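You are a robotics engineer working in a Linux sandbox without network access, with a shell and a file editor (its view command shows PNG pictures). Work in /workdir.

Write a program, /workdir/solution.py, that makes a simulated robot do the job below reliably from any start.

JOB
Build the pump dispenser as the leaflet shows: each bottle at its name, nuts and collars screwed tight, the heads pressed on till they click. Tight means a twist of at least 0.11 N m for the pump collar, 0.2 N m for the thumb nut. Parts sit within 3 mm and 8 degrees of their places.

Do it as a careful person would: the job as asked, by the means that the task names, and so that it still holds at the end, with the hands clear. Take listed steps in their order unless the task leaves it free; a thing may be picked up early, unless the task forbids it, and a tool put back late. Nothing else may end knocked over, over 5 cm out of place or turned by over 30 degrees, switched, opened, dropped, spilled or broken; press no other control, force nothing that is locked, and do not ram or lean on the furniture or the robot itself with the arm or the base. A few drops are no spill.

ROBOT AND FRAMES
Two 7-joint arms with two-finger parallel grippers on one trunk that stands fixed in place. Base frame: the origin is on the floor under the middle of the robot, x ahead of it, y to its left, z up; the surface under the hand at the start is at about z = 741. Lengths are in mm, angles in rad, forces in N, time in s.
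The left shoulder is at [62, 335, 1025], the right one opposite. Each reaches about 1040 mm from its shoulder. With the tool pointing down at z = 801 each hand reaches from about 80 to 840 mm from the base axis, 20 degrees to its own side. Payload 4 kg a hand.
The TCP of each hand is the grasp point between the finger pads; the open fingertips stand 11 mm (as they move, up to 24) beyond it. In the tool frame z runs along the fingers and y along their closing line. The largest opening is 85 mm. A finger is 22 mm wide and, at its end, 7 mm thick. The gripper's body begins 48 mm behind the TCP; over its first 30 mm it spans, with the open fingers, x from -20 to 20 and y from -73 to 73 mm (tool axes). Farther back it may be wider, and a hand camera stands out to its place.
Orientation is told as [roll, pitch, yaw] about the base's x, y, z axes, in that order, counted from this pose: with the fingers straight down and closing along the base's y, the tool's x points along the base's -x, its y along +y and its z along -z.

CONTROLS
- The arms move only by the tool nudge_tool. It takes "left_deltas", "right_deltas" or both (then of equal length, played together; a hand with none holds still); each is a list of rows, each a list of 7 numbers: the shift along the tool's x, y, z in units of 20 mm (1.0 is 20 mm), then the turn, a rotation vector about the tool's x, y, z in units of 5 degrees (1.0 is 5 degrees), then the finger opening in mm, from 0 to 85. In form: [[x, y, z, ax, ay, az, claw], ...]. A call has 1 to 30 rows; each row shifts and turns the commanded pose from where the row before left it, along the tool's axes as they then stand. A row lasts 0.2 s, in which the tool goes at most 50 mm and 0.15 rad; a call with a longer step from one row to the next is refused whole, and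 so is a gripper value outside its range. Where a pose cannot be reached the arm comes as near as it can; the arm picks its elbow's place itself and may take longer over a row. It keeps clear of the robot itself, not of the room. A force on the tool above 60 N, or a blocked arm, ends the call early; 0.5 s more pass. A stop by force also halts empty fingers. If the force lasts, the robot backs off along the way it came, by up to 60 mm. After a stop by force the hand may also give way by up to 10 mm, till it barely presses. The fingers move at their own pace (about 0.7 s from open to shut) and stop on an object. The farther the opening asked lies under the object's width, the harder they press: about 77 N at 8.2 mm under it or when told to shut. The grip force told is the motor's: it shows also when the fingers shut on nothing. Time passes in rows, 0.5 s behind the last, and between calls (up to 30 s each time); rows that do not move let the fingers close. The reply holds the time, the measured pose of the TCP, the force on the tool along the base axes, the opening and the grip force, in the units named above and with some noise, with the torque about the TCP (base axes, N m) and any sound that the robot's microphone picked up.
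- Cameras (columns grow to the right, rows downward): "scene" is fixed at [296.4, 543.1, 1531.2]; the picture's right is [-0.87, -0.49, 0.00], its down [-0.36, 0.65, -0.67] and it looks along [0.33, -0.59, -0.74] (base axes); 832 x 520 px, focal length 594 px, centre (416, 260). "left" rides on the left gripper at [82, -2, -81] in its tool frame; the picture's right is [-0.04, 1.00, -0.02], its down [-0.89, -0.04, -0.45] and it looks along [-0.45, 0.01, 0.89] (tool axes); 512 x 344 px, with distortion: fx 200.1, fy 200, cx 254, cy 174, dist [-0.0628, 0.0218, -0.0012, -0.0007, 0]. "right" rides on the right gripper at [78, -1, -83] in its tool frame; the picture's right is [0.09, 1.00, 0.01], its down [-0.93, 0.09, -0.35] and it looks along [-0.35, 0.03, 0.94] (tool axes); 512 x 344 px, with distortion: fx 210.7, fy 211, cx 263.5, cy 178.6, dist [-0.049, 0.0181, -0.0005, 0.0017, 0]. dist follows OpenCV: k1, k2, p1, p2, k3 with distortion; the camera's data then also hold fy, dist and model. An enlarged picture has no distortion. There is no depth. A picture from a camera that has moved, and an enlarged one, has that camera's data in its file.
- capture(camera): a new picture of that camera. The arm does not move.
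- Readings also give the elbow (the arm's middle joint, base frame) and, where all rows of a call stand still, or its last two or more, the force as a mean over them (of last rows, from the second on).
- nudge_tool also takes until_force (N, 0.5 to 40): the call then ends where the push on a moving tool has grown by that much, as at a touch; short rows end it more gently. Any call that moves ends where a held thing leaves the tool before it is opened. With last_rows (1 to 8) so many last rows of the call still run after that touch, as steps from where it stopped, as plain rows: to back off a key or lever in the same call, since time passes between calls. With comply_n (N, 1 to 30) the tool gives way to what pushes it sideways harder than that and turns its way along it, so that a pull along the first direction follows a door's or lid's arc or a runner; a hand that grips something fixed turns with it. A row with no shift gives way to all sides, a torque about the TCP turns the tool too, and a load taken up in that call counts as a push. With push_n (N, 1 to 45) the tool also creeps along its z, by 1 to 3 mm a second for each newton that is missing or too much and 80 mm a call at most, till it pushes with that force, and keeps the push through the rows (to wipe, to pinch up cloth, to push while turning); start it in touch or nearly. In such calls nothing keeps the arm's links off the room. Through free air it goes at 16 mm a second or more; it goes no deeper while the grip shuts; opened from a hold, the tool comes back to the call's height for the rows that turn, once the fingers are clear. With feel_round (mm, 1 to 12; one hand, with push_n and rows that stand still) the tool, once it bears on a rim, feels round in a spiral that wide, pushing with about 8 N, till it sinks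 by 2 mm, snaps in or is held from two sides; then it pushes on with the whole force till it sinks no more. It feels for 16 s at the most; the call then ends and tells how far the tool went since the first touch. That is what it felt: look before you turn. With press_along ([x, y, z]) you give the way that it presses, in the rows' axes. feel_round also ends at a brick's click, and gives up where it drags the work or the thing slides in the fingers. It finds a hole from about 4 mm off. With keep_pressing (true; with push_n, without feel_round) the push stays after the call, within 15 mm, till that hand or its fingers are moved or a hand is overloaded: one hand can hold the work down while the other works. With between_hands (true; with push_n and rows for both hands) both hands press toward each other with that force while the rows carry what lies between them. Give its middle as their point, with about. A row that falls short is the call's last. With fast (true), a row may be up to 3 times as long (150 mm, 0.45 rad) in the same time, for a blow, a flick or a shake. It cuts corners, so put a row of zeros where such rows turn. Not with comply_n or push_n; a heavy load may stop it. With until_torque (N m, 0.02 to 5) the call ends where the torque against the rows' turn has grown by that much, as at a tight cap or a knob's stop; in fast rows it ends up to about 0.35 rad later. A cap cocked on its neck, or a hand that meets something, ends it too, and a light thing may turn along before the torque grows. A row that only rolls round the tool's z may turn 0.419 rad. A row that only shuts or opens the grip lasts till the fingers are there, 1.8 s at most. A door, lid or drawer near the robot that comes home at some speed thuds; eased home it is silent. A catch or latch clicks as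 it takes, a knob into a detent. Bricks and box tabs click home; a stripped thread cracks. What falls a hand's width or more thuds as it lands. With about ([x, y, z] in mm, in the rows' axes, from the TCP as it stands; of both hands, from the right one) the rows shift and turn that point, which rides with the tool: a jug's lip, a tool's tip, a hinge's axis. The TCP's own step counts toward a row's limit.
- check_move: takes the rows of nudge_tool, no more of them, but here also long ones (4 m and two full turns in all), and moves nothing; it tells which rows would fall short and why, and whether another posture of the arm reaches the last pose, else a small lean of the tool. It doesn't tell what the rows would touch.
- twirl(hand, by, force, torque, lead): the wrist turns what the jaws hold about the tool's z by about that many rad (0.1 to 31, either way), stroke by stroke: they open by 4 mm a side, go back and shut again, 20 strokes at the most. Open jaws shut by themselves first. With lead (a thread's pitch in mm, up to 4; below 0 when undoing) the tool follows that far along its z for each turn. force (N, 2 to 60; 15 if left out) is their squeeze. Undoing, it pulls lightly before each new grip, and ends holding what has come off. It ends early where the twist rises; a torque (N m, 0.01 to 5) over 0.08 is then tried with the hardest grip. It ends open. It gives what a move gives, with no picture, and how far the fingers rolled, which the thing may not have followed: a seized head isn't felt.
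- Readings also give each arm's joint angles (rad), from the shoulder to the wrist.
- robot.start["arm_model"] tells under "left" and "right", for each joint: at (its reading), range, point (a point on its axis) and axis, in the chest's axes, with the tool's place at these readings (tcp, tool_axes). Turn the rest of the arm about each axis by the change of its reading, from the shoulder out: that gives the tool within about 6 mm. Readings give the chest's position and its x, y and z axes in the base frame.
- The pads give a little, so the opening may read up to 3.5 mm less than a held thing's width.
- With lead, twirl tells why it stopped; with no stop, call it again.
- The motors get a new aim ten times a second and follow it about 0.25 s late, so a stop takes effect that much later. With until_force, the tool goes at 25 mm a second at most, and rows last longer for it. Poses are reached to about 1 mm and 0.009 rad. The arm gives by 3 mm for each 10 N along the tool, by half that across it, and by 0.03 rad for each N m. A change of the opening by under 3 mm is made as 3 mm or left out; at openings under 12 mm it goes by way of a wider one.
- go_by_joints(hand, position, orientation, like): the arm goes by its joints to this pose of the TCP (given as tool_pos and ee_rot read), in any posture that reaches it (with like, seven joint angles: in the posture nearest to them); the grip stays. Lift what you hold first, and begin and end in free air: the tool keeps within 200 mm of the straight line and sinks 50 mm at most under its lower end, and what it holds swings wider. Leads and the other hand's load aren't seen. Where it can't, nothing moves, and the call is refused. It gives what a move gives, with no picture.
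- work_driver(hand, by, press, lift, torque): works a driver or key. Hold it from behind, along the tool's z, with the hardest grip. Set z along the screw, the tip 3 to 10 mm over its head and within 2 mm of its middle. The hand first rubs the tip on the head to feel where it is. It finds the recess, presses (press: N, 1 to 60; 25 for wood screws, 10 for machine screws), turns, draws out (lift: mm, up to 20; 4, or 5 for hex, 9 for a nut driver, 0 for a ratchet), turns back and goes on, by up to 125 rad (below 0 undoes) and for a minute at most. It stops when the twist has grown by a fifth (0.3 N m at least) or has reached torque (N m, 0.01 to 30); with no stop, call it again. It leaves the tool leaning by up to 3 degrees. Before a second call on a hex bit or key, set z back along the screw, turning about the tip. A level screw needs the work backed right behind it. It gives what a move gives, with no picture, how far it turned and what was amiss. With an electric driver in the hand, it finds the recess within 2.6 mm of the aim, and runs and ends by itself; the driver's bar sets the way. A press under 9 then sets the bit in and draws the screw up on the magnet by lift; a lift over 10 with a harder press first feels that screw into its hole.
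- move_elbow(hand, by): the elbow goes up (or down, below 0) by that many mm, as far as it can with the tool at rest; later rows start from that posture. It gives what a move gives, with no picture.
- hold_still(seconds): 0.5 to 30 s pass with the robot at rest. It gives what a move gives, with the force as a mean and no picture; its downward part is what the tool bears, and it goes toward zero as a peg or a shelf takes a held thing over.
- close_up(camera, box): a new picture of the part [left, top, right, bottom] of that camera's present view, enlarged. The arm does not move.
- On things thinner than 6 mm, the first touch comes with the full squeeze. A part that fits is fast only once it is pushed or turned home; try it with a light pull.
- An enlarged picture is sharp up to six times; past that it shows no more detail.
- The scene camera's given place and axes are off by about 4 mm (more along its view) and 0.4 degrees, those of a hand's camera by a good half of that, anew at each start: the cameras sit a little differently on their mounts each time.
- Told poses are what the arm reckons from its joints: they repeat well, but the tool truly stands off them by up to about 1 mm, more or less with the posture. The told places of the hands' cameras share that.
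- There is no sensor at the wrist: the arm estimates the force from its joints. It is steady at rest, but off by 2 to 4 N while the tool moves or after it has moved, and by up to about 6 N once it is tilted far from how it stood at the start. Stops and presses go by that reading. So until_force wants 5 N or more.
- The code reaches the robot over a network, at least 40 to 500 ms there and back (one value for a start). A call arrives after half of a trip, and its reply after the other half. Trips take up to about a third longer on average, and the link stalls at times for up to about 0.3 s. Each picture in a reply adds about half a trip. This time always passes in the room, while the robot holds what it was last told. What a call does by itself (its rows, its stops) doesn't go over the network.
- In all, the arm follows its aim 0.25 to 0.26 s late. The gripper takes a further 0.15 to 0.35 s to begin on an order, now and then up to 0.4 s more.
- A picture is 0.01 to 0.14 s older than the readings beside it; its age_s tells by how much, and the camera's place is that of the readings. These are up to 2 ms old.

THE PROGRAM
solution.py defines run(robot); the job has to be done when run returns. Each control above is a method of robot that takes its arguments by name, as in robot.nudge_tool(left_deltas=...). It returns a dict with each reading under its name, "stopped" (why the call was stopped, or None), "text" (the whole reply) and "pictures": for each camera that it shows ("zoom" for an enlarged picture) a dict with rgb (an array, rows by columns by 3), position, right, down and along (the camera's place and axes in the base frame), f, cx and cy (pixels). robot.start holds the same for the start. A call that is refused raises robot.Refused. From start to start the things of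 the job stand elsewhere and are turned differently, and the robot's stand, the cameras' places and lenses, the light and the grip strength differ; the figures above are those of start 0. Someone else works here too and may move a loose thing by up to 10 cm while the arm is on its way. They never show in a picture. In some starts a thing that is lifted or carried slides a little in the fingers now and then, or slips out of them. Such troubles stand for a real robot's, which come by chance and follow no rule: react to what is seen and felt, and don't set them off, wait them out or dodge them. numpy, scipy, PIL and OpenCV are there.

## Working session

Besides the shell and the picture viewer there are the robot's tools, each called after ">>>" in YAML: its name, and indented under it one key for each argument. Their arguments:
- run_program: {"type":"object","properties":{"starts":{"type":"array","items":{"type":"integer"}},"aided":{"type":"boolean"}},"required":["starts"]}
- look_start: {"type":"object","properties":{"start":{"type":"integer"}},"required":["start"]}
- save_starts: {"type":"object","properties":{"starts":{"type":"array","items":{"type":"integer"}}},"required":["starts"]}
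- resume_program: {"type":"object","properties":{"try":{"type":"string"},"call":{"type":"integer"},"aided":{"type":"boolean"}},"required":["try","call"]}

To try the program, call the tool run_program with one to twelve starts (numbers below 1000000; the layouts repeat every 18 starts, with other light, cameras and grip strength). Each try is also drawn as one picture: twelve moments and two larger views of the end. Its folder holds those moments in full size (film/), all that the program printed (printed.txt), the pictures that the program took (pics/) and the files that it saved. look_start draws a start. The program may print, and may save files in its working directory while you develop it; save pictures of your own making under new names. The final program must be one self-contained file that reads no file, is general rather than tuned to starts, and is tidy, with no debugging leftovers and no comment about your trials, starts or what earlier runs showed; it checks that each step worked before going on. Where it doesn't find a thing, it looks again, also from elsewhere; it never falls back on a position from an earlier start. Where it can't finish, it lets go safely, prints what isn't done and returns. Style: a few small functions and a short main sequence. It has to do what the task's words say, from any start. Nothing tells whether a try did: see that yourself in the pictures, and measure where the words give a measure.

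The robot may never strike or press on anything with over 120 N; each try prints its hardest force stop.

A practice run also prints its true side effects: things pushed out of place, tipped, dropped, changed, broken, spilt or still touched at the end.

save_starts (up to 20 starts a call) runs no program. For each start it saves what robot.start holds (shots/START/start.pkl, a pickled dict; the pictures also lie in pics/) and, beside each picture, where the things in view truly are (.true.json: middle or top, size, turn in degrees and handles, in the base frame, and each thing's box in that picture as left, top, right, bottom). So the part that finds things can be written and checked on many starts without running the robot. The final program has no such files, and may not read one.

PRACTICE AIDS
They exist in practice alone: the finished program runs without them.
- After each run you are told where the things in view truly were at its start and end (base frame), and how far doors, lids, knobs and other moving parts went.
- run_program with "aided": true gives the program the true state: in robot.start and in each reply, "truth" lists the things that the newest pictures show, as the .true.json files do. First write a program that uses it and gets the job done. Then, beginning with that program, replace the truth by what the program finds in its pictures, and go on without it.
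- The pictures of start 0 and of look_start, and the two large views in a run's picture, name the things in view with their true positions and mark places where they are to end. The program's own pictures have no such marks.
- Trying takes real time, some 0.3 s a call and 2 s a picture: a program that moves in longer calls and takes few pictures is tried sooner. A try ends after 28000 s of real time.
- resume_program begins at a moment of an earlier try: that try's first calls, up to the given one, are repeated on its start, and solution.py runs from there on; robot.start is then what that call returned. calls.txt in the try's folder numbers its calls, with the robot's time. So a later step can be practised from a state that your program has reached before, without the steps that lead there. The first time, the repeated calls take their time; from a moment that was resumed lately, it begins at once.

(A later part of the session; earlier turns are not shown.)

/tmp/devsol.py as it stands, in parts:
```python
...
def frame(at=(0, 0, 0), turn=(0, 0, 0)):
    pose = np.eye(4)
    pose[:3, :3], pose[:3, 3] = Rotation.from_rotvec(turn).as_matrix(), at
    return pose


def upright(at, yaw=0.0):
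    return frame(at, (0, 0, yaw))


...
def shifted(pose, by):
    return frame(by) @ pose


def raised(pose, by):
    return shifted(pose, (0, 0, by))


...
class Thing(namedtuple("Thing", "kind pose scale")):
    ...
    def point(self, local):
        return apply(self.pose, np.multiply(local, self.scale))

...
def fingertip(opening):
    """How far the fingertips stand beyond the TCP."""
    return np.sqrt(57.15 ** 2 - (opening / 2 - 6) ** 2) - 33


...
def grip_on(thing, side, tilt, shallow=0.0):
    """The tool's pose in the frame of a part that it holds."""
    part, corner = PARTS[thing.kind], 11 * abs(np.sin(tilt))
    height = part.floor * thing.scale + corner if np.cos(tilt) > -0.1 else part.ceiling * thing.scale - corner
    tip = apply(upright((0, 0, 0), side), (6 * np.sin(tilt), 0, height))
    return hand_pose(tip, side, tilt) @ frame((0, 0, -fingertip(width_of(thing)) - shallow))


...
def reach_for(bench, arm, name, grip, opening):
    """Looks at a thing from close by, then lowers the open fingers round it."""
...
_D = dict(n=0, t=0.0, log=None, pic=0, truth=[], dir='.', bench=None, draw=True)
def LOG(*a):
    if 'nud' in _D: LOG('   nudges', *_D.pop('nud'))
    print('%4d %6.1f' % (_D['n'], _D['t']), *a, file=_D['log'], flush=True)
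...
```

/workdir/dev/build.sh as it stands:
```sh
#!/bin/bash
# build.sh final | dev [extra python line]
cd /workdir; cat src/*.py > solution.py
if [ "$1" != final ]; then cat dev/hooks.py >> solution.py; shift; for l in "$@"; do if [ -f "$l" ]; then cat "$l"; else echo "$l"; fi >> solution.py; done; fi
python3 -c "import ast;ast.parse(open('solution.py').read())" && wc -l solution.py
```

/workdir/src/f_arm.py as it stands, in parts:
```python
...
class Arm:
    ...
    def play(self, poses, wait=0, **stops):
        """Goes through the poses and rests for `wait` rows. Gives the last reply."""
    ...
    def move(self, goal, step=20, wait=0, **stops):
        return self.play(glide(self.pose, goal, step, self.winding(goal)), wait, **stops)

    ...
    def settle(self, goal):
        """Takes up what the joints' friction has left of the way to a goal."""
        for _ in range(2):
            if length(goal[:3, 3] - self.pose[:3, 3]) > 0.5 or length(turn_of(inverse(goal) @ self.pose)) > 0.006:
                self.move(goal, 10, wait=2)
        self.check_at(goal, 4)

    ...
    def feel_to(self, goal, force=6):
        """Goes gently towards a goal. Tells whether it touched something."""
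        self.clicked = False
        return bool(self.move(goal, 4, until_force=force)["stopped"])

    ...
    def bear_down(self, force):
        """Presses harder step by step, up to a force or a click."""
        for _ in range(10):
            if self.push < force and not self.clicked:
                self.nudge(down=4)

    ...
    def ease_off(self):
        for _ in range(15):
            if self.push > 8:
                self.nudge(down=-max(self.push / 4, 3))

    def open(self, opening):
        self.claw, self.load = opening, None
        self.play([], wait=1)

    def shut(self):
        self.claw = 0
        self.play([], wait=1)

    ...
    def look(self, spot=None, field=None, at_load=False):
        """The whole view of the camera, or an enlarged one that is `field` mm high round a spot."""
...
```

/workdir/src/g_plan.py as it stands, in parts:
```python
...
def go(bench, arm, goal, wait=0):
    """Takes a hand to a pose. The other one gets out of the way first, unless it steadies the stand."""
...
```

```bash
cd /workdir && cat > dev/x_tilt.py <<'E'
RESUME = ('046_start1002', 571)
def aim_nozzle(*a): pass
def park(bench):
    helper, arm = bench.arms; name = 'head 3'
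    def truth(l):
        arm.look(bench.things[name].face, 80); LOG('CASE', l, [(t['name'][-4:], t['centre'], t['yaw'], t['tilt']) for t in _D['truth'] if 'head' in t['name'] and t['centre'][1] < 40 or 'stand' in t['name']])
    truth('pressed')
    head = bench.things[name]
    pose = upright(head.point((0, 0, 16))) @ shifted(head.pose @ grip_on(head, np.radians(90), 0), -(head.pose @ grip_on(head, np.radians(90), 0))[:3, 3]) @ frame((0, 0, -fingertip(0)))
    arm.claw = 0
    go(bench, arm, raised(pose, 8), wait=3); arm.settle(raised(pose, 8)); arm.feel_to(raised(pose, -8), 6); truth('touch')
    for f in (10, 18, 26):
        arm.bear_down(f); truth('press %d' % f)
    arm.ease_off(); arm.move(raised(arm.pose, 15), 8); truth('off')
    for side in (60, 120, 60):
        reach_for(bench, arm, name, grip_on(head, np.radians(side), 0, 2), 38); arm.shut(); arm.play([], wait=2); truth('shut %d' % side); arm.open(38); truth('open')
        arm.move(raised(arm.pose, 30), 10)
E
dev/build.sh dev dev/x_tilt.py
```

```text
1896 solution.py
```

>>> resume_program:
  try: "046_start1002"
  call: 571
  aided: true

```text
start 1002: the program ran to its end; ended at 2011 s after 71 calls; force stops 0; side effects: none; picture: runs/047_start1002/film.png
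truly, at the start (base frame, mm): dispenser stand middle [712.0, 81.0, 795.0], turned -101.0 degrees; shampoo refill bottle middle [595.0, 439.0, 790.0], turned -135.0 degrees; dip tube pump middle [852.0, -134.0, 804.0], turned -19.0 degrees; conditioner refill bottle middle [692.0, 411.0, 790.0], turned -96.0 degrees; dip tube pump middle [848.0, -181.0, 804.0], turned 128.0 degrees; body wash refill bottle middle [724.0, 267.0, 790.0], turned -43.0 degrees; dip tube pump middle [843.0, -228.0, 804.0], turned -163.0 degrees; locking bar middle [503.0, 249.0, 743.0], turned 59.0 degrees; pump collar middle [742.0, -224.0, 742.0], turned -96.0 degrees; pump head middle [731.0, -164.0, 739.0], turned 127.0 degrees; pump collar middle [568.0, -77.0, 742.0], turned -87.0 degrees; pump head middle [621.0, 240.0, 739.0], turned -80.0 degrees; pump collar middle [676.0, -203.0, 742.0], turned -88.0 degrees; pump head middle [453.0, -165.0, 739.0], turned -106.0 degrees; thumb nut middle [613.0, 299.0, 738.0], turned -63.0 degrees; thumb nut middle [468.0, -95.0, 738.0], turned -64.0 degrees
truly, at the end (base frame, mm): dispenser stand middle [683.0, 65.0, 795.0], turned -110.0 degrees; shampoo refill bottle middle [704.0, 121.0, 804.0], turned -110.0 degrees; dip tube pump middle [705.0, 122.0, 828.0], turned 16.0 degrees; conditioner refill bottle middle [684.0, 66.0, 804.0], turned -110.0 degrees; dip tube pump middle [685.0, 66.0, 828.0], turned 157.0 degrees; body wash refill bottle middle [664.0, 10.0, 804.0], turned -110.0 degrees; dip tube pump middle [664.0, 11.0, 828.0], turned -139.0 degrees; locking bar middle [683.0, 65.0, 842.0], turned 70.0 degrees; pump collar middle [664.0, 10.0, 858.0], turned 159.0 degrees; pump head middle [654.0, 17.0, 889.0], turned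 -117.0 degrees; pump collar middle [704.0, 121.0, 858.0], turned 154.0 degrees; pump head middle [694.0, 126.0, 890.0], turned -113.0 degrees; pump collar middle [684.0, 66.0, 858.0], turned 167.0 degrees; pump head middle [673.0, 70.0, 889.0], turned -110.0 degrees; thumb nut middle [722.0, 172.0, 853.0], turned -46.0 degrees; thumb nut middle [644.0, -42.0, 853.0], turned -67.0 degrees
The dispenser is built.
```

```bash
cd /workdir; awk '$1>571' runs/047_start1002/log.txt | cut -c1-200 | sed -E 's/ +/ /g'
```

```text
 575 1892.6 feel True off [0.9 0.6 6.5] push 0.9
 576 1910.1 round ['the right tool went since the first touch: [4.7, -3.9, -1.8]']
 582 1925.3 nudges [+4 z915.4 F11] [+4 z915.2 F15] [+4 z913.5 F19] [+4 z913.5 F23]
 582 1925.3 ! nudge_tool None ['heard: snap']
 589 1935.2 nudges [-4 z909.3 F13] [-3 z909.4 F10] [-3 z909.4 F7]
 589 1935.2 see head@[664.2 10.1 882.3] y-117.6 l0.0 moved [-3.3 2.3 0. ] -7.6 share 0.81
 590 1935.2 CASE pressed [('tand', [683.0, 65.0, 795.0], -110.0, 0), ('head', [653.0, 14.0, 889.0], -117.0, 0)]
 592 1940.9 feel False off [-0.2 0.9 7.5] push 7.5
 593 1940.9 CASE touch [('tand', [683.0, 65.0, 795.0], -110.0, 0), ('head', [653.0, 14.0, 889.0], -117.0, 0)]
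 595 1943.0 nudges [+4 z921.2 F11]
 595 1943.0 CASE press 10 [('tand', [683.0, 65.0, 795.0], -110.0, 0), ('head', [654.0, 15.0, 889.0], -117.0, 0)]
 598 1946.4 nudges [+4 z921.0 F15] [+4 z920.9 F20]
 598 1946.4 CASE press 18 [('tand', [683.0, 65.0, 795.0], -110.0, 0), ('head', [654.0, 15.0, 889.0], -117.0, 0)]
 601 1949.8 nudges [+4 z920.9 F24] [+4 z920.8 F29]
 601 1949.8 CASE press 26 [('tand', [683.0, 65.0, 795.0], -110.0, 0), ('head', [655.0, 16.0, 889.0], -117.0, 1)]
 608 1958.5 nudges [-7 z921.0 F21] [-5 z921.1 F16] [-3 z921.2 F11] [-3 z921.3 F9] [-3 z921.4 F6]
 608 1958.5 CASE off [('tand', [683.0, 65.0, 795.0], -110.0, 0), ('head', [653.0, 15.0, 889.0], -116.0, 0)]
 610 1961.8 see head@[664.5 10.3 882.3] y-115.5 l0.0 moved [0.3 0.2 0. ] 2.1 share 0.83
 612 1966.4 feel False off [-0.5 0.7 0.7] push -1.6
 615 1971.0 shut 22.3 at [665.2 10.4 910.7] roll -1.4
 617 1972.3 CASE shut 60 [('tand', [683.0, 65.0, 795.0], -110.0, 0), ('head', [654.0, 16.0, 889.0], -116.0, 0)]
 619 1974.3 CASE open [('tand', [683.0, 65.0, 795.0], -110.0, 0), ('head', [654.0, 16.0, 889.0], -116.0, 0)]
 622 1979.9 see head@[664.8 12. 882.3] y-116.7 l0.0 moved [0.3 1.7 0. ] -1.2 share 0.87
 624 1985.3 feel False off [-0.9 0.4 0.7] push -1.0
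 627 1990.1 shut 22.1 at [665.4 12.5 910.2] roll -0.4
 629 1991.4 CASE shut 120 [('tand', [683.0, 65.0, 795.0], -110.0, 0), ('head', [654.0, 17.0, 889.0], -117.0, 0)]
 631 1993.5 CASE open [('tand', [683.0, 65.0, 795.0], -110.0, 0), ('head', [654.0, 16.0, 889.0], -117.0, 0)]
 634 1999.1 see head@[664.9 12. 882.3] y-116.0 l0.0 moved [ 0. -0. 0.] 0.7 share 0.81
 636 2003.8 feel False off [-0.4 -0.2 -0.1] push -0.6
 637 2005.6 shut 22.3 at [664.6 11.7 910.3] roll -1.4
 639 2007.0 CASE shut 60 [('tand', [683.0, 65.0, 795.0], -110.0, 0), ('head', [654.0, 17.0, 889.0], -117.0, 0)]
 641 2009.0 CASE open [('tand', [683.0, 65.0, 795.0], -110.0, 0), ('head', [654.0, 17.0, 889.0], -117.0, 0)]
 642 2011.3 PRINT The dispenser is built.
 642 2011.3 END real 360
```

```bash
cd /workdir && ls && wc -l src/*.py && cat dev/build.sh
```

```text
data
dev
pics
runs
shots
solution.py
src
start0
   75 src/a_geometry.py
  264 src/b_shapes.py
  118 src/c_views.py
   80 src/d_fit.py
  208 src/e_find.py
  185 src/f_arm.py
  265 src/g_plan.py
  214 src/h_look.py
  310 src/i_steps.py
 1719 total
#!/bin/bash
# build.sh final | dev [extra python line]
cd /workdir; cat src/*.py > solution.py
if [ "$1" != final ]; then cat dev/hooks.py >> solution.py; shift; for l in "$@"; do if [ -f "$l" ]; then cat "$l"; else echo "$l"; fi >> solution.py; done; fi
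python3 -c "import ast;ast.parse(open('solution.py').read())" && wc -l solution.py
```

```bash
cd /workdir && cat src/f_arm.py
```

```text
# ---------------------------------------------------------------- the arms

UPPER_ARM, FOREARM, WRIST, REACH = 420.8, 314.3, 309.5, 729


def glide(start, goal, step, winding=0):
    """The poses, one for each row, on the straight way to a goal, with `winding` more turns about the tool's z."""
    change = inverse(start) @ goal
    swing = np.cross((0, 0, 1), change[:3, 2])
    swing = unit(swing) * np.arctan2(length(swing), change[2, 2])
    twist = turn_of(frame(turn=-swing) @ change)[2] + 2 * np.pi * winding
    rows = int(np.ceil(max(1, length(change[:3, 3]) / step, np.hypot(length(swing), twist) / 0.14)))
    return [start @ frame(change[:3, 3] * t, swing * t) @ frame(turn=(0, 0, twist * t))
            for t in np.arange(1, rows + 1) / rows]


class Arm:
    """One arm with its gripper and camera. `load` is the thing that it holds, posed in the tool frame."""

    def __init__(self, robot, side):
        self.robot, self.side, self.sign = robot, side, 1 if side == "left" else -1
        self.shoulder = np.array([60, 330 * self.sign, 1025])
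        self.home = hand_pose((400, 480 * self.sign, 1030), 0)
        self.claw, self.load, self.clicked, self.mount_error, self.surveys = 85, None, False, np.eye(4), 0
        self.read(robot.start)
        self.lens = robot.start["pictures"][side]
        self.mount = inverse(self.pose) @ View(self.lens, self).told

    def read(self, reply):
        self.pose = frame(reply[self.side + "_tool_pos"],
                          Rotation.from_euler("xyz", reply[self.side + "_ee_rot"]).as_rotvec()) @ np.diag([-1, 1, -1, 1])
        self.width, self.push = reply[self.side + "_gripper_width"], reply[self.side + "_force"][2]
        self.clicked = "snap" in reply["text"] or self.clicked
        self.twist, self.joints = reply[self.side + "_moment"][2], reply[self.side + "_joint angles"]
        return reply

    @property
    def held(self):
        return self.load.posed(self.pose @ self.load.pose)

    @property
    def grips(self):
        return self.load is not None and -4.5 < self.width - width_of(self.load) < 3

    @property
    def contorted(self):
        """Whether the elbow has swung aside or the wrist has bent over, unlike what `posture` reckons with."""
        return abs(self.joints[2]) > 0.9 or abs(self.joints[4]) > 2.1 or self.joints[5] < 0.2

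    def above(self, pose):
        return self.pose[2, 3] - pose[2, 3]

    def posture(self, poses):
        """For tool poses, with the elbow up: the wrist's distance from the shoulder, its bend, inward bend and roll."""
        wrist = poses[..., :3, 3] - WRIST * poses[..., :3, 2] - self.shoulder
        reach, way = length(wrist), unit(wrist)
        up = unit((0, 0, 1) - way * way[..., 2:])
        angle = np.arccos(np.clip((FOREARM ** 2 + reach ** 2 - UPPER_ARM ** 2) / (2 * FOREARM * reach), -1, 1))[..., None]
        forearm, inward = way * np.cos(angle) - up * np.sin(angle), -way * np.sin(angle) - up * np.cos(angle)
        x, y, z = np.einsum("...i,...ij->j...", forearm, poses[..., :3, :3])
        return reach, np.arccos(np.clip(z, -1, 1)), (inward * poses[..., :3, 2]).sum(-1), -np.arctan2(y, x)

    def strain(self, poses):
        """How awkward tool poses are: 0 if easy, infinite if out of reach."""
        reach, bend, inward, roll = self.posture(poses)
        excesses = ((reach - 690) / 40, (0.6 - bend) / 0.3, (0.2 - inward) / 0.25, abs(roll) / 2.5)
        return np.where((reach > REACH) | (reach < 280) | (bend > 1.97), np.inf, (np.maximum(excesses, 0) ** 2).sum(0))

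    def within_reach(self, pose):
        """The pose, drawn in on its level as far as is needed to reach it."""
        inward = unit((self.shoulder - pose[:3, 3]) * (1, 1, 0))
        tries = np.repeat([pose], 50, 0)
        tries[:, :3, 3] += np.outer(np.arange(50) * 5, inward)
        return tries[np.isfinite(self.strain(tries)).argmax()]

    def winding(self, goal):
        """The whole turns to add on the way to a goal so that the wrist keeps off its stops."""
        poses = np.array([self.pose] + glide(self.pose, goal, 40))
        rolls = np.unwrap([self.sign * self.joints[6], *self.posture(poses)[3]])
        return -int(np.sign(rolls[-1])) if abs(rolls[-1]) > max(np.pi, abs(rolls[1]) + 0.2) else 0

    def play(self, poses, wait=0, **stops):
        """Goes through the poses and rests for `wait` rows. Gives the last reply."""
        steps = [inverse(a) @ b for a, b in zip([self.pose] + poses, poses)] + [np.eye(4)] * wait
        rows = [np.r_[step[:3, 3] / 20, np.degrees(turn_of(step)) / 5, self.claw].tolist() for step in steps]
        for first in range(0, len(rows), 30):
            reply = self.read(self.robot.nudge_tool(**{self.side + "_deltas": rows[first:first + 30]}, **stops))
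            if self.load and not self.grips:
                raise Trouble(f"the {self.load.kind} is no longer held")
            if reply["stopped"]:
                if not stops:
                    raise Trouble(reply["stopped"])
                break
        return reply

    def move(self, goal, step=20, wait=0, **stops):
        return self.play(glide(self.pose, goal, step, self.winding(goal)), wait, **stops)

    def nudge(self, down=0.0, turn=0.0):
        """Shifts and turns the arm's aim, also where the tool cannot follow."""
        return self.move(raised(self.pose, -down) @ frame(turn=(0, 0, turn)), 4, wait=1)

    def settle(self, goal):
        """Takes up what the joints' friction has left of the way to a goal."""
        for _ in range(2):
            if length(goal[:3, 3] - self.pose[:3, 3]) > 0.5 or length(turn_of(inverse(goal) @ self.pose)) > 0.006:
                self.move(goal, 10, wait=2)
        self.check_at(goal, 4)

    def check_at(self, goal, within):
        if length(goal[:3, 3] - self.pose[:3, 3]) > within:
            raise Trouble(f"the {self.side} hand does not get to where it should")

    def unfold(self):
        """Takes the hand home and brings the arm into the posture that `posture` reckons with."""
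        self.move(self.home, 35)
        self.read(self.robot.go_by_joints(hand=self.side, position=self.home[:3, 3].tolist(),
                                          orientation=[0, 0, np.pi], like=[0, 0.3, 0, 1.7, 0, 1.25, 0]))

    def feel_to(self, goal, force=6):
        """Goes gently towards a goal. Tells whether it touched something."""
        self.clicked = False
        return bool(self.move(goal, 4, until_force=force)["stopped"])

    def feel_round(self):
        """Feels round on a rim for the hole, and goes down into it."""
        self.play([], wait=2, push_n=10, feel_round=5, press_along=(-self.pose[2, :3]).tolist())

    def bear_down(self, force):
        """Presses harder step by step, up to a force or a click."""
        for _ in range(10):
            if self.push < force and not self.clicked:
                self.nudge(down=4)

    def press_home(self):
        """Presses the load down ever harder, turning it to and fro so that it does not jam. Tells whether it clicked."""
        for force in (14, 22, 30, 38):
            self.bear_down(force)
            if not self.clicked:
                at, turns = self.held.at, (0.05, 0.05, 0, -0.05, -0.05, 0) * 3
                self.play([upright(at, turn) @ shifted(self.pose, -at) for turn in turns], wait=1)
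        self.ease_off()
        return self.clicked

    def ease_off(self):
        for _ in range(15):
            if self.push > 8:
                self.nudge(down=-max(self.push / 4, 3))

    def open(self, opening):
        self.claw, self.load = opening, None
        self.play([], wait=1)

    def shut(self):
        self.claw = 0
        self.play([], wait=1)

    def twirl(self, **how):
        reply = self.read(self.robot.twirl(hand=self.side, **how))
        self.claw = min(self.width, 85)
        return reply

    def look(self, spot=None, field=None, at_load=False):
        """The whole view of the camera, or an enlarged one that is `field` mm high round a spot."""
        if spot is None:
            picture = self.robot.capture(camera=self.side)["pictures"][self.side]
        else:
            picture = self.robot.close_up(camera=self.side, box=self.box_round(spot, field))["pictures"]["zoom"]
        view = View(picture, self)
        for low, high in hand_boxes(min(self.width, 85))[:5]:
            margin = np.sign(high - low) * 2.5
            view.hide(apply(self.pose, list(itertools.product(*zip(low - margin * (1, 0.4, 1), high + margin)))))
        if self.load and not at_load:
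            view.hide_thing(self.held)
        return view

    def box_round(self, spot, field):
        local = apply(inverse(self.pose @ self.mount), spot)
        flat, size = local[:2] / local[2], np.array(np.shape(self.lens["rgb"])[1::-1])
        flat *= 1 + self.lens["dist"][0] * (flat @ flat) + self.lens["dist"][1] * (flat @ flat) ** 2
        half = size / 2 * np.clip(field * self.lens["f"] / local[2] / size[1], 1 / 6, 0.8)
        middle = np.clip(flat * self.lens["f"] + (self.lens["cx"], self.lens["cy"]), half, size - half)
        return [int(value) for value in np.r_[middle - half, middle + half]]
```

```bash
cd /workdir && cat src/i_steps.py
```

```text
# ---------------------------------------------------------------- handling

def reach_for(bench, arm, name, grip, opening):
    """Looks at a thing from close by, then lowers the open fingers round it."""
    arm.claw = opening
    go(bench, arm, lookout(bench, arm, bench.things[name].pose @ grip, 45), wait=4)
    pose = inspect(bench, arm, name).pose @ grip
    bench.failed.append(pose)
    go(bench, arm, raised(pose, 30))
    arm.feel_to(pose, 10)
    if arm.above(pose) > 3:
        raise Trouble(f"the fingers met something on their way to the {name}")
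    arm.settle(pose)
    bench.failed.pop()


def lift(bench, arm, height):
    """Lifts the load. If it sticks fast, it is left where it is; a head that does is half on, and is pressed home."""
    start = arm.pose
    arm.move(raised(start, 14), 7)
    if arm.push < -8:
        arm.clicked = False
        arm.move(start, 5)
        if arm.load.kind == "head" and arm.press_home():
            bench.fitted(bench.in_hand, arm.held)
        else:
            bench.missing.add(bench.in_hand)
        let_go(bench, arm)
        raise Trouble("the part sticks fast")
    arm.move(raised(start, height), 10)


def pick_up(bench, name, plan):
    arm = plan.arm
    reach_for(bench, arm, name, plan.grip, width_of(bench.things[name]) + SPARE)
    thing = bench.things[name]
    load = thing.posed(inverse(arm.pose) @ thing.pose)
    arm.shut()
    arm.load, bench.in_hand = load, name
    arm.play([], wait=1)
    lift(bench, arm, 15 + (PARTS[thing.kind].entry * thing.scale if thing.stands else 10))


def let_go(bench, arm):
    bench.in_hand = None
    arm.open(width_of(arm.load) + SPARE)
    arm.move(arm.within_reach(raised(arm.pose, 35)), 10)


def set_down(bench, arm, goal):
    over = raised(goal, PARTS[arm.load.kind].entry * bench.scale + 15)
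    go(bench, arm, over @ inverse(arm.load.pose), wait=3)
    check_hold(arm)
    arm.settle(over @ inverse(arm.load.pose))
    if not arm.feel_to(raised(goal @ inverse(arm.load.pose), -3)):
        arm.check_at(goal @ inverse(arm.load.pose), 10)
    bench.things[bench.in_hand] = arm.load.posed(goal)
    let_go(bench, arm)


def rake_out(bench, name):
    """Drags a thing into the open under the shut fingertips."""
    arm, pose, way = raking(bench, name)
    arm.claw = 0
    go(bench, arm, raised(pose, 30))
    bench.missing.add(name)
    bench.failed.append(pose)
    arm.feel_to(raised(pose, -10), 6)
    arm.move(shifted(arm.pose, way), 5)


def fetch(bench, name, goals):
    """Picks a thing up so that it can be taken to one of the goals. Gives the plan for that."""
    for _ in range(5):
        plan, direct = plan_for(bench, name, goals)
        if not plan:
            rake_out(bench, name)
            raise Trouble(f"the {name} lay where no hand could take it")
        pick_up(bench, name, plan)
        if direct:
            return plan
        set_down(bench, plan.arm, plan.goal)
    raise Trouble(f"the {name} cannot be turned the right way")


def put_back(bench):
    for arm in bench.arms:
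        if arm.load:
            set_down(bench, arm, bench.things[bench.in_hand].pose)


def draw_stand_near(bench):
    """Slides the stand, by a wall between its pockets, to where an upright hand reaches all its threads."""
    put_back(bench)
    search(bench, set(bench.things))
    if overreach(bench, [bench.things["stand"].pose])[0] < 0:
        return
    stand, goal = bench.things["stand"], better_stand_pose(bench)
    swept = [stand.posed(pose) for pose in glide(stand.pose, goal, 10)]
    for name, kind, _ in STEPS:
        thing = bench.things[name]
        if kind not in ("bar", "pump") and min(step.gap(thing.surface) for step in swept) < 10:
            spot = free_spot(bench, bench.others(name) + swept)
            plan = fetch(bench, name, [upright(spot, yaw) for yaw in np.radians(ANY[::2])])
            set_down(bench, plan.arm, plan.goal)
    grips = [hand_pose(np.multiply((x, 0, 22), stand.scale), way * np.pi / 2, way * tilt) @ frame((0, 0, -fingertip(13)))
             for x in (-30, 30) for way in (1, -1) for tilt in (0.45, 0.55)]
    arm, pose = easiest(bench, [(arm, stand.pose @ grip) for arm in bench.arms for grip in grips], 28,
                        bench.others("stand"))
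    grip = inverse(stand.pose) @ pose
    reach_for(bench, arm, "stand", grip, 28)
    arm.shut()
    arm.move(goal @ grip, 5, wait=2)
    arm.settle(goal @ grip)
    bench.move_stand(arm.pose @ inverse(grip))
    arm.open(28)
    arm.move(raised(arm.pose, 30), 10)
    go(bench, arm, lookout(bench, arm, goal @ grip, 100), wait=4)
    if overreach(bench, [inspect(bench, arm, "stand").pose])[0] > 0:
        raise Trouble("the stand is still too far away")


def insert(bench, arm, name, place, feel_round):
    """Lowers the held part into its place, aiming by the camera. A head is pressed home. Tells whether it got there."""
    kind, part = arm.load.kind, PARTS[arm.load.kind]
    pose = easiest(bench, [(arm, goal @ inverse(arm.load.pose)) for goal in bench.goals(kind, place)],
                   width_of(arm.load) + SPARE, bench.others())[1]
    seat, entry = inverse(bench.things["stand"].pose) @ pose @ arm.load.pose, part.entry * bench.scale
    over = shifted(raised(pose, entry + 12), -100 * (kind == "bar") * bench.things["stand"].pose[:3, 1])
    go(bench, arm, over if kind == "bottle" else arm.within_reach(stepped_back(over)), wait=4)
    check_hold(arm)
    inspect(bench, arm, bench.anchor)
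    if part.base:
        glance(bench, arm, name.replace(kind, part.base))
    pose = bench.things["stand"].pose @ seat @ inverse(arm.load.pose)
    arm.move(raised(pose, entry + 7), 10, wait=2)
    arm.settle(raised(pose, entry + 7))
    arm.feel_to(raised(pose, -5), 8)
    if arm.above(pose) > 3.5:
        arm.bear_down(8)
    if feel_round and (arm.above(pose) > 3.5 or kind == "head" and not arm.clicked):
        arm.feel_round()
    there = arm.clicked or -9 < arm.above(pose) < 3.5 and (kind != "head" or arm.press_home())
    arm.ease_off()
    if there:
        bench.move_stand(shifted(bench.things["stand"].pose, (arm.pose - pose)[:3, 3]))
        seat = raised(seat, -part.stroke * bench.scale * (kind == "head"))
        bench.fitted(name, arm.load.posed(bench.things["stand"].pose @ seat))
        let_go(bench, arm)
    else:
        lift(bench, arm, entry + 14)
    return there


def steady_stand(bench, arm, work):
    """Presses the shut fingers onto a corner of the stand, which would otherwise turn along with a thread."""
    pose = steadying_pose(bench, arm, work)
    arm.claw = 0
    go(bench, arm, raised(pose, 12) @ frame((0, 0, -60)))
    arm.move(raised(pose, 12), 15)
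    bench.things["hand"] = Thing("hand", pose, 1.0)
    if not arm.feel_to(raised(pose, -30), 10) or abs(arm.pose[2, 3] - pose[2, 3]) > 8:
        raise Trouble("the hand found no hold on the stand")
    arm.bear_down(20)


def release_stand(bench):
    hand = bench.things.pop("hand", None)
    if hand:
        arm = min(bench.arms, key=lambda arm: length(arm.pose[:3, 3] - hand.at))
        arm.ease_off()
        arm.move(raised(arm.pose, 15), 8)
        arm.move(arm.pose @ frame((0, 0, -60)), 15)


def spin_down(bench, arm, name, grip):
    """Twirls a nut or collar down its thread till the twist rises."""
    kind = bench.things[name].kind
    lead, seat = PITCHES[kind] * bench.scale, PARTS[kind].seat * bench.scale
    for _ in range(5):
        reply, thing = arm.twirl(by=31, force=15, torque=0.08, lead=lead), bench.things[name]
        sunk = min(reply["fingers rolled"] / (2 * np.pi) * lead, bench.seats[name][2, 3] - seat)
        bench.fitted(name, thing.posed(raised(thing.pose, -sunk)))
        arm.move(bench.things[name].pose @ grip, wait=1)
        if reply["stopped"]:
            return
    raise Trouble(f"the {name} turns without end")


def tighten(arm, twist):
    """Grips a thread and turns it on by small steps. Tells whether it clearly bore more than a twist."""
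    opening, excess = arm.claw, 0.0
    arm.shut()
    for _ in range(30):
        if excess < 0.5:
            arm.nudge(turn=np.radians(1.5 if excess else 3))
            excess = max(excess + arm.twist - twist, 0.0)
    arm.open(opening)
    return excess >= 0.5


def close_in(bench, name, place):
    """Lowers one hand round a fitted part while the other steadies the stand. Gives that arm and its grip."""
    thing = bench.things[name]
    poses, opening = turning_poses(thing), width_of(thing) + SPARE
    arm, helper = sorted(bench.arms, key=lambda arm: arm.strain(poses).min() + 9 * (arm.sign * place > 0))
    grip = inverse(thing.pose) @ easiest(bench, [(arm, pose) for pose in poses], opening, bench.others(name))[1]
    steady_stand(bench, helper, thing)
    reach_for(bench, arm, name, grip, opening)
    return arm, grip


def step_back(bench, arm, name, grip):
    """Takes both hands off the stand and looks at a fitted part."""
    arm.move(arm.within_reach(raised(arm.pose, 35)), 10)
    go(bench, arm, lookout(bench, arm, bench.things[name].pose @ grip, 50))
    release_stand(bench)
    inspect(bench, arm, bench.anchor)
    return inspect(bench, arm, name)


def screw_down(bench, name, place):
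    part = PARTS[bench.things[name].kind]
    arm, grip = close_in(bench, name, place)
    for twist in TWISTS:
        spin_down(bench, arm, name, grip)
        if tighten(arm, twist):
            break
    else:
        raise Trouble(f"the {name} does not get tight")
    if step_back(bench, arm, name, grip).at[2] > bench.table + part.seat * bench.scale + 0.5 * part.stroke:
        raise Trouble(f"the {name} is tight before it is down")


def is_askew(bench, head):
    return abs(wrapped(head.yaw - bench.things["stand"].yaw)) > np.radians(5)


def aim_nozzle(bench, name, place):
    """Turns a fitted head till its nozzle points to the front of the stand."""
    arm, grip = close_in(bench, name, place)
    opening = arm.claw
    arm.shut()
    arm.settle(bench.seat("head", place) @ grip)
    arm.open(opening)
    if is_askew(bench, step_back(bench, arm, name, grip)):
        raise Trouble(f"the {name} still points aside")


def fit_part(bench, name, kind, place):
    search(bench, {name, "stand", *bench.seats})
    if name not in bench.seats:
        put_back(bench)
        plan = fetch(bench, name, bench.goals(kind, place))
        tries = (True,) if kind == "head" else (False, True, True)
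        if not any(insert(bench, plan.arm, name, place, feel_round) for feel_round in tries):
            bench.failed.append(plan.goal @ plan.grip)
            put_back(bench)
            bench.missing.add(name)
            raise Trouble(f"the {name} does not go into its place")
        if kind not in PITCHES:
            go(bench, plan.arm, lookout(bench, plan.arm, plan.arm.pose, 10), wait=4)
            inspect(bench, plan.arm, name)
    if kind in PITCHES:
        screw_down(bench, name, place)
    elif kind == "head" and is_askew(bench, bench.things[name]):
        aim_nozzle(bench, name, place)


def withdraw(bench):
    """Lifts the hands clear of the work. One that grips a fitted part, or has lost its load, opens first."""
    release_stand(bench)
    for arm in bench.arms:
        if not arm.load and arm.width > arm.claw + 5:
            arm.open(min(arm.width + SPARE, 85))
        if arm.load and not arm.grips:
            bench.missing.add(bench.in_hand)
            let_go(bench, arm)
        elif arm.pose[2, 3] < bench.table + 220:
            arm.move(arm.within_reach(raised(arm.pose, 40 + (PARTS[arm.load.kind].entry if arm.load else 0))), 10)


def persist(bench, step, *details):
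    """Does a step, starting it anew after each trouble. Tells whether it got done."""
    for attempt in range(7):
        try:
            if attempt:
                withdraw(bench)
            step(bench, *details)
            return True
        except (Trouble, ValueError, bench.robot.Refused) as trouble:
            print(f"Trouble: {trouble}")
    return False


def park(bench):
    withdraw(bench)
    put_back(bench)
    for arm in bench.arms:
        go_home(bench, arm)


def run(robot):
    bench = Bench(robot)
    to_do = list(STEPS)
    if persist(bench, take_stock) and persist(bench, draw_stand_near):
        while to_do and persist(bench, fit_part, *to_do[0]):
            to_do.pop(0)
    persist(bench, park)
    print("Not done: " + ", ".join(name for name, _, _ in to_do) if to_do else "The dispenser is built.")
```

```bash
cd /workdir && cat src/h_look.py
```

```text
# ---------------------------------------------------------------- keeping track of things

# for the left hand: place, yaw and tilt
STATIONS = [((470, 260, 1020), 2.3, -0.1), ((560, 120, 1010), 1.3, 0), ((640, 60, 1020), 0.45, 0.55),
            ((730, 110, 1020), 0.2, 0.6), ((720, 250, 1020), 0.1, 0.6), ((660, 400, 1010), -0.1, 0.5),
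            ((480, 330, 1000), 0, 0.4), ((490, 130, 990), 0.2, 0.4), ((620, 240, 1000), -1.7, 0)]
LEVELS = (0, 14, 30, 116.5, 133.5)  # where a part can land: the table, the base, the pockets, the bar and the necks
LIKELY, SURE = 0.3, 0.42  # the share of a thing's edges that has to be found from afar, and from close by


def survey(bench, arm):
    """Pictures of one half of the table, each time from somewhat other places."""
    arm.claw, views = 85, []
    drift = np.multiply((30, 40, 0), np.sin(arm.surveys * np.array([-2, 1, 0])))
    for (x, y, z), yaw, tilt in STATIONS:
        go(bench, arm, arm.within_reach(hand_pose((x, y * arm.sign, z) + drift, -yaw * arm.sign, tilt)), wait=5)
        views.append(arm.look())
    arm.surveys += 1
    return views


def find_parts(bench, views):
    """Finds the parts as they are laid out. Where two are seen at one spot, the one that fits better counts."""
    seen, chosen = [], []
    for shape, foot in (("bar", 11), ("pump top", 12), ("bottle", 0), ("nut", 0), ("collar", 0), ("head top", 0)):
        sample = Thing(shape, upright((0, 0, bench.table + foot * bench.scale)), bench.scale)
        taken = bench.others() + [thing for thing, share in seen if share > 0.48]
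        seen += [(thing._replace(kind=shape.split()[0]), share) for thing, share in find(sample, views, 9, taken)]
    for thing, share in sorted(seen, key=lambda pair: -pair[1]):
        wanted = sum(other.kind == thing.kind for other in chosen) < len(PARTS[thing.kind].places)
        if share > LIKELY and wanted and not any(overlap(thing, other) for other in chosen):
            chosen.append(thing)
    for kind in PARTS:
        things = sorted((thing for thing in chosen if thing.kind == kind), key=lambda thing: -thing.at[1])
        numbers = bottle_numbers(bench, views, things) if kind == "bottle" else range(len(things))
        for number, thing in zip(numbers, things):
            bench.found(f"{kind} {number + 1}", thing)


def bottle_numbers(bench, views, bottles):
    """For each bottle, the number of the name tag on the stand that has its colour."""
    tags = [colour(views, bench.things["stand"].point(outline(tag._replace(half_x=16.5, half_y=3.5), 2.0)[0]))
            for tag in TAGS]
    tones = [colour(facing(views, bottle), bottle.point(outline(block(18, 15, 93), 2.0)[0])) for bottle in bottles]
    return min(itertools.permutations(range(3), len(bottles)),
               key=lambda order: sum(length(unit(tags[number]) - unit(tone)) for number, tone in zip(order, tones)))


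def take_stock(bench):
    """Looks over the table with both hands, calibrates their cameras, and finds everything."""
    views, marks = [], np.empty((0, 3))
    for arm in bench.arms:
        arm.unfold()
        own = survey(bench, arm)
        arm.mount_error, shared = calibrate(own)
        for view in own:
            view.pose = view.told @ arm.mount_error
        views, marks = views + own, np.vstack([marks, shared])
    stand, share = find_stand(views)
    if share < SURE:
        raise Trouble("the stand is not to be seen")
    bench.table, bench.scale = stand.at[2], stand.scale
    parts = {name: stand._replace(kind=kind) for name, kind, _ in STEPS}
    bench.things = {"stand": stand, "leaflet": find_leaflet(marks[marks[:, 2] > bench.table + 15]), **parts}
    bench.missing = set(parts)
    find_parts(bench, views)
    if any(bench.things[name].kind in ("bottle", "bar", "pump") for name in bench.missing):
        raise Trouble("not to be seen: " + ", ".join(sorted(bench.missing)))
    first, middle, last = (bench.things[f"pump {number}"].at for number in (1, 2, 3))
    bench.things["rack"] = Thing("rack", upright((*middle[:2], bench.table), heading(last - first)), bench.scale)
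    bench.bar_rest = bench.things["bar 1"].at


def find_anchor(bench, views):
    old = bench.things[bench.anchor]
    seen, share = best_of(find(old, views, 3, bench.others("stand", *bench.seats), level=True))
    if share > LIKELY:
        seen = seen.turned(np.pi * (np.cos(seen.yaw - old.yaw) < 0))
        bench.move_stand(seen.pose @ inverse(old.pose) @ bench.things["stand"].pose)
        bench.missing -= {"stand", bench.anchor}


def find_cradle(bench, views):
    """Finds what the bar lay on, if that shows by now."""
    bench.things.pop("cradle", None)
    sample, others = Thing("cradle", upright((0, 0, bench.table)), bench.scale), bench.others()
    cradle, share = best_of(find(sample, [view.without(others) for view in views], 3, others,
                                 lambda guess: length(guess.at - bench.bar_rest) < 120, level=True))
    if share > LIKELY:
        bench.found("cradle", cradle)


def call_roll(bench, views):
    """Sees which of the loose parts, and of the fitted ones that were missed, are where they should be."""
    for name, _, _ in STEPS:
        thing, others = bench.things[name], bench.others(name)
        if (name in bench.missing) == (name in bench.seats) and name != bench.in_hand and facing(views, thing, others):
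            if recognise(thing, facing(views, thing, others), 2, 4, others, level=True)[1] > LIKELY:
                bench.missing.discard(name)
            else:
                bench.missing.add(name)
                bench.seats.pop(name, None)


def suspects(bench, views, name):
    """What looks like a missing part, where it was, in a free place, or fallen: pairs of thing and share, best first."""
    thing, stand, others = bench.things[name], bench.things["stand"], bench.others()
    part, masked = PARTS[thing.kind], [view.without(others) for view in views]

    def possible(guess):
        gap, height = clearance(guess, others), guess.bottom - bench.table
        return gap > -9 and clearance(guess, [stand]) > -5.5 * bench.scale and height > -4 and (gap < 8 or height < 5)

    def promise(pair):
        suspect, share = pair
        far = min(length(suspect.middle - place) for place in (thing.middle, stand.middle))
        cells = np.round(suspect.point(suspect.edges(suspect.middle + (0, 0, 1000))[0])[:, :2] / GRAIN)
        return (0.12 - share) * np.sqrt(len(np.unique(cells, axis=0))) / (1 + (far / 300) ** 4)

    samples = [at_rest(thing, rest, (0, 0, bench.table + level * bench.scale)) for rest in part.rests for level in LEVELS]
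    fallen = sorted((pair for sample in samples for pair in find(sample, masked, 3, others, possible)), key=promise)
    seen = [with_lean(guess, views, others) for guess, share in fallen[:4] if share > 0.15]
    seen = [(suspect, share - max(likeness_beside(suspect, views, others) - 0.25, 0))
            for suspect, share in seen if possible(suspect)]
    for guess in [thing] + [thing.posed(bench.goals(thing.kind, place)[0]) for place in part.places]:
        if not any(overlap(guess, other) for other in others if other.kind == thing.kind):
            guess, share = recognise(guess, facing(views, guess, others), 14, 30, others)
            seen += [with_lean(guess, views, others)] if share > 0.15 else []
    return sorted(seen, key=promise)


def track_down(bench, views, name):
    """Takes enlarged pictures, from three sides, of what looks like a missing part, and settles on the best."""
    tried, seen = [], []
    for suspect, _ in suspects(bench, views, name):
        if len(tried) < 3 and best_of(seen)[1] < 0.5 and not any(overlap(suspect, old) for old in tried):
            tried.append(suspect)
            closer = []
            for view in sorted(facing(views, suspect, bench.others(), 3), key=lambda view: view.arm.sign):
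                go(bench, view.arm, view.told @ inverse(view.arm.mount), wait=5)
                closer.append(view.arm.look(suspect.face, suspect.span + 80))
            seen += suspects(bench, closer, name)[:1] if closer else []
    if best_of(seen)[1] > SURE:
        bench.found(name, best_of(seen)[0])


def search(bench, wanted):
    """Looks over the table again, with the empty hands, if one of the wanted things is not where it was."""
    if bench.missing & wanted:
        views = [view for arm in bench.arms if not arm.load for view in survey(bench, arm)]
        find_anchor(bench, views)
        find_cradle(bench, views)
        if bench.anchor not in bench.missing:
            call_roll(bench, views)
            for name in sorted(bench.missing - set(bench.seats), key=lambda name: name not in wanted):
                track_down(bench, views, name)
    if bench.missing & wanted:
        raise Trouble("not to be seen: " + ", ".join(sorted(bench.missing)))


def glance(bench, arm, name):
    """Takes a close look at a thing and notes where it is, if it is seen. A fitted part tells where the stand is."""
    thing, fitted = bench.things[name], name == "stand" or name in bench.seats
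    view = arm.look(thing.face, thing.span + 35)
    seen, share = recognise(thing, [view], 8, 30 if thing.kind == "head" else 10, bench.others(name), level=fitted)
    if share > SURE and name == bench.anchor:
        bench.move_stand(seen.pose @ inverse(thing.pose) @ bench.things["stand"].pose)
    elif share > SURE and fitted:
        bench.move_stand(shifted(bench.things["stand"].pose, seen.at - thing.at))
        bench.fitted(name, seen)
    elif share > SURE:
        bench.things[name] = seen
    return share > SURE


def inspect(bench, arm, name):
    if not glance(bench, arm, name):
        bench.missing.add(name)
        raise Trouble(f"the {name} is not where it was")
    return bench.things[name]


def after_sliding(held, view, pads):
    """A held thing as it lies now, if it has clearly slid or swung between the pads."""
    most = 3 if held.kind in PITCHES else 12
    swung = [held.posed(pads @ frame(turn=(0, swing, 0)) @ inverse(pads) @ held.pose)
             for swing in np.radians(np.arange(-most, most + 1, 1.5))]
    guess = best_guess(swung, np.mgrid[-8:9, 0:1, -8:9].reshape(3, -1).T @ pads[:3, :3].T, [view])
    kept, kept_share = fit(held, [view], (0.5, 0.5, 0.5, 0.3, 0.5, 0.3, 0), 1.2, axes=pads)
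    slid, slid_share = fit(guess, [view], (4, 0.5, 4, 0.3, 4, 0.3, 0), 1.5, axes=pads)
    points = shown_edges(view, kept, ())[0]
    apart = length(np.cross(slid.point(points) - kept.point(points), unit(kept.point(points) - view.eye)))
    if max(kept_share, slid_share) < SURE:
        return held
    return slid if slid_share > kept_share + 0.1 and (apart > 1.2).sum() > len(points) / 3 else kept


def after_rolling(head, view, pads):
    """A held head as its nozzle points now. The rest of it mirrors the hand too well to show where it lies."""
    nozzles = [Thing("nozzle", head.pose @ upright((0, 0, 0), roll), head.scale) for roll in np.radians(range(-40, 41))]
    nozzle = best_guess(nozzles, np.outer(np.linspace(-1, 1, 5), pads[:3, 1]), [view])
    seen, share = fit(head.posed(nozzle.pose), [view], (1, 1, 0, 0, 0, 4, 0), 1.2, axes=head.pose)
    roll = turn_of(inverse(head.pose) @ seen.pose)[2]
    rolled = head.stands and share > LIKELY and abs(roll) > 0.08
    return head.posed(head.pose @ upright((0, 0, 0), roll)) if rolled else head


def check_hold(arm):
    """Looks at the load and notes how it lies between the fingers."""
    view = arm.look(arm.held.face, arm.held.span + 45, at_load=True)
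    seen = (after_rolling if arm.load.kind == "head" else after_sliding)(arm.held, view, arm.pose @ frame((0, 0, 10)))
    arm.load = arm.load.posed(inverse(arm.pose) @ seen.pose)
```

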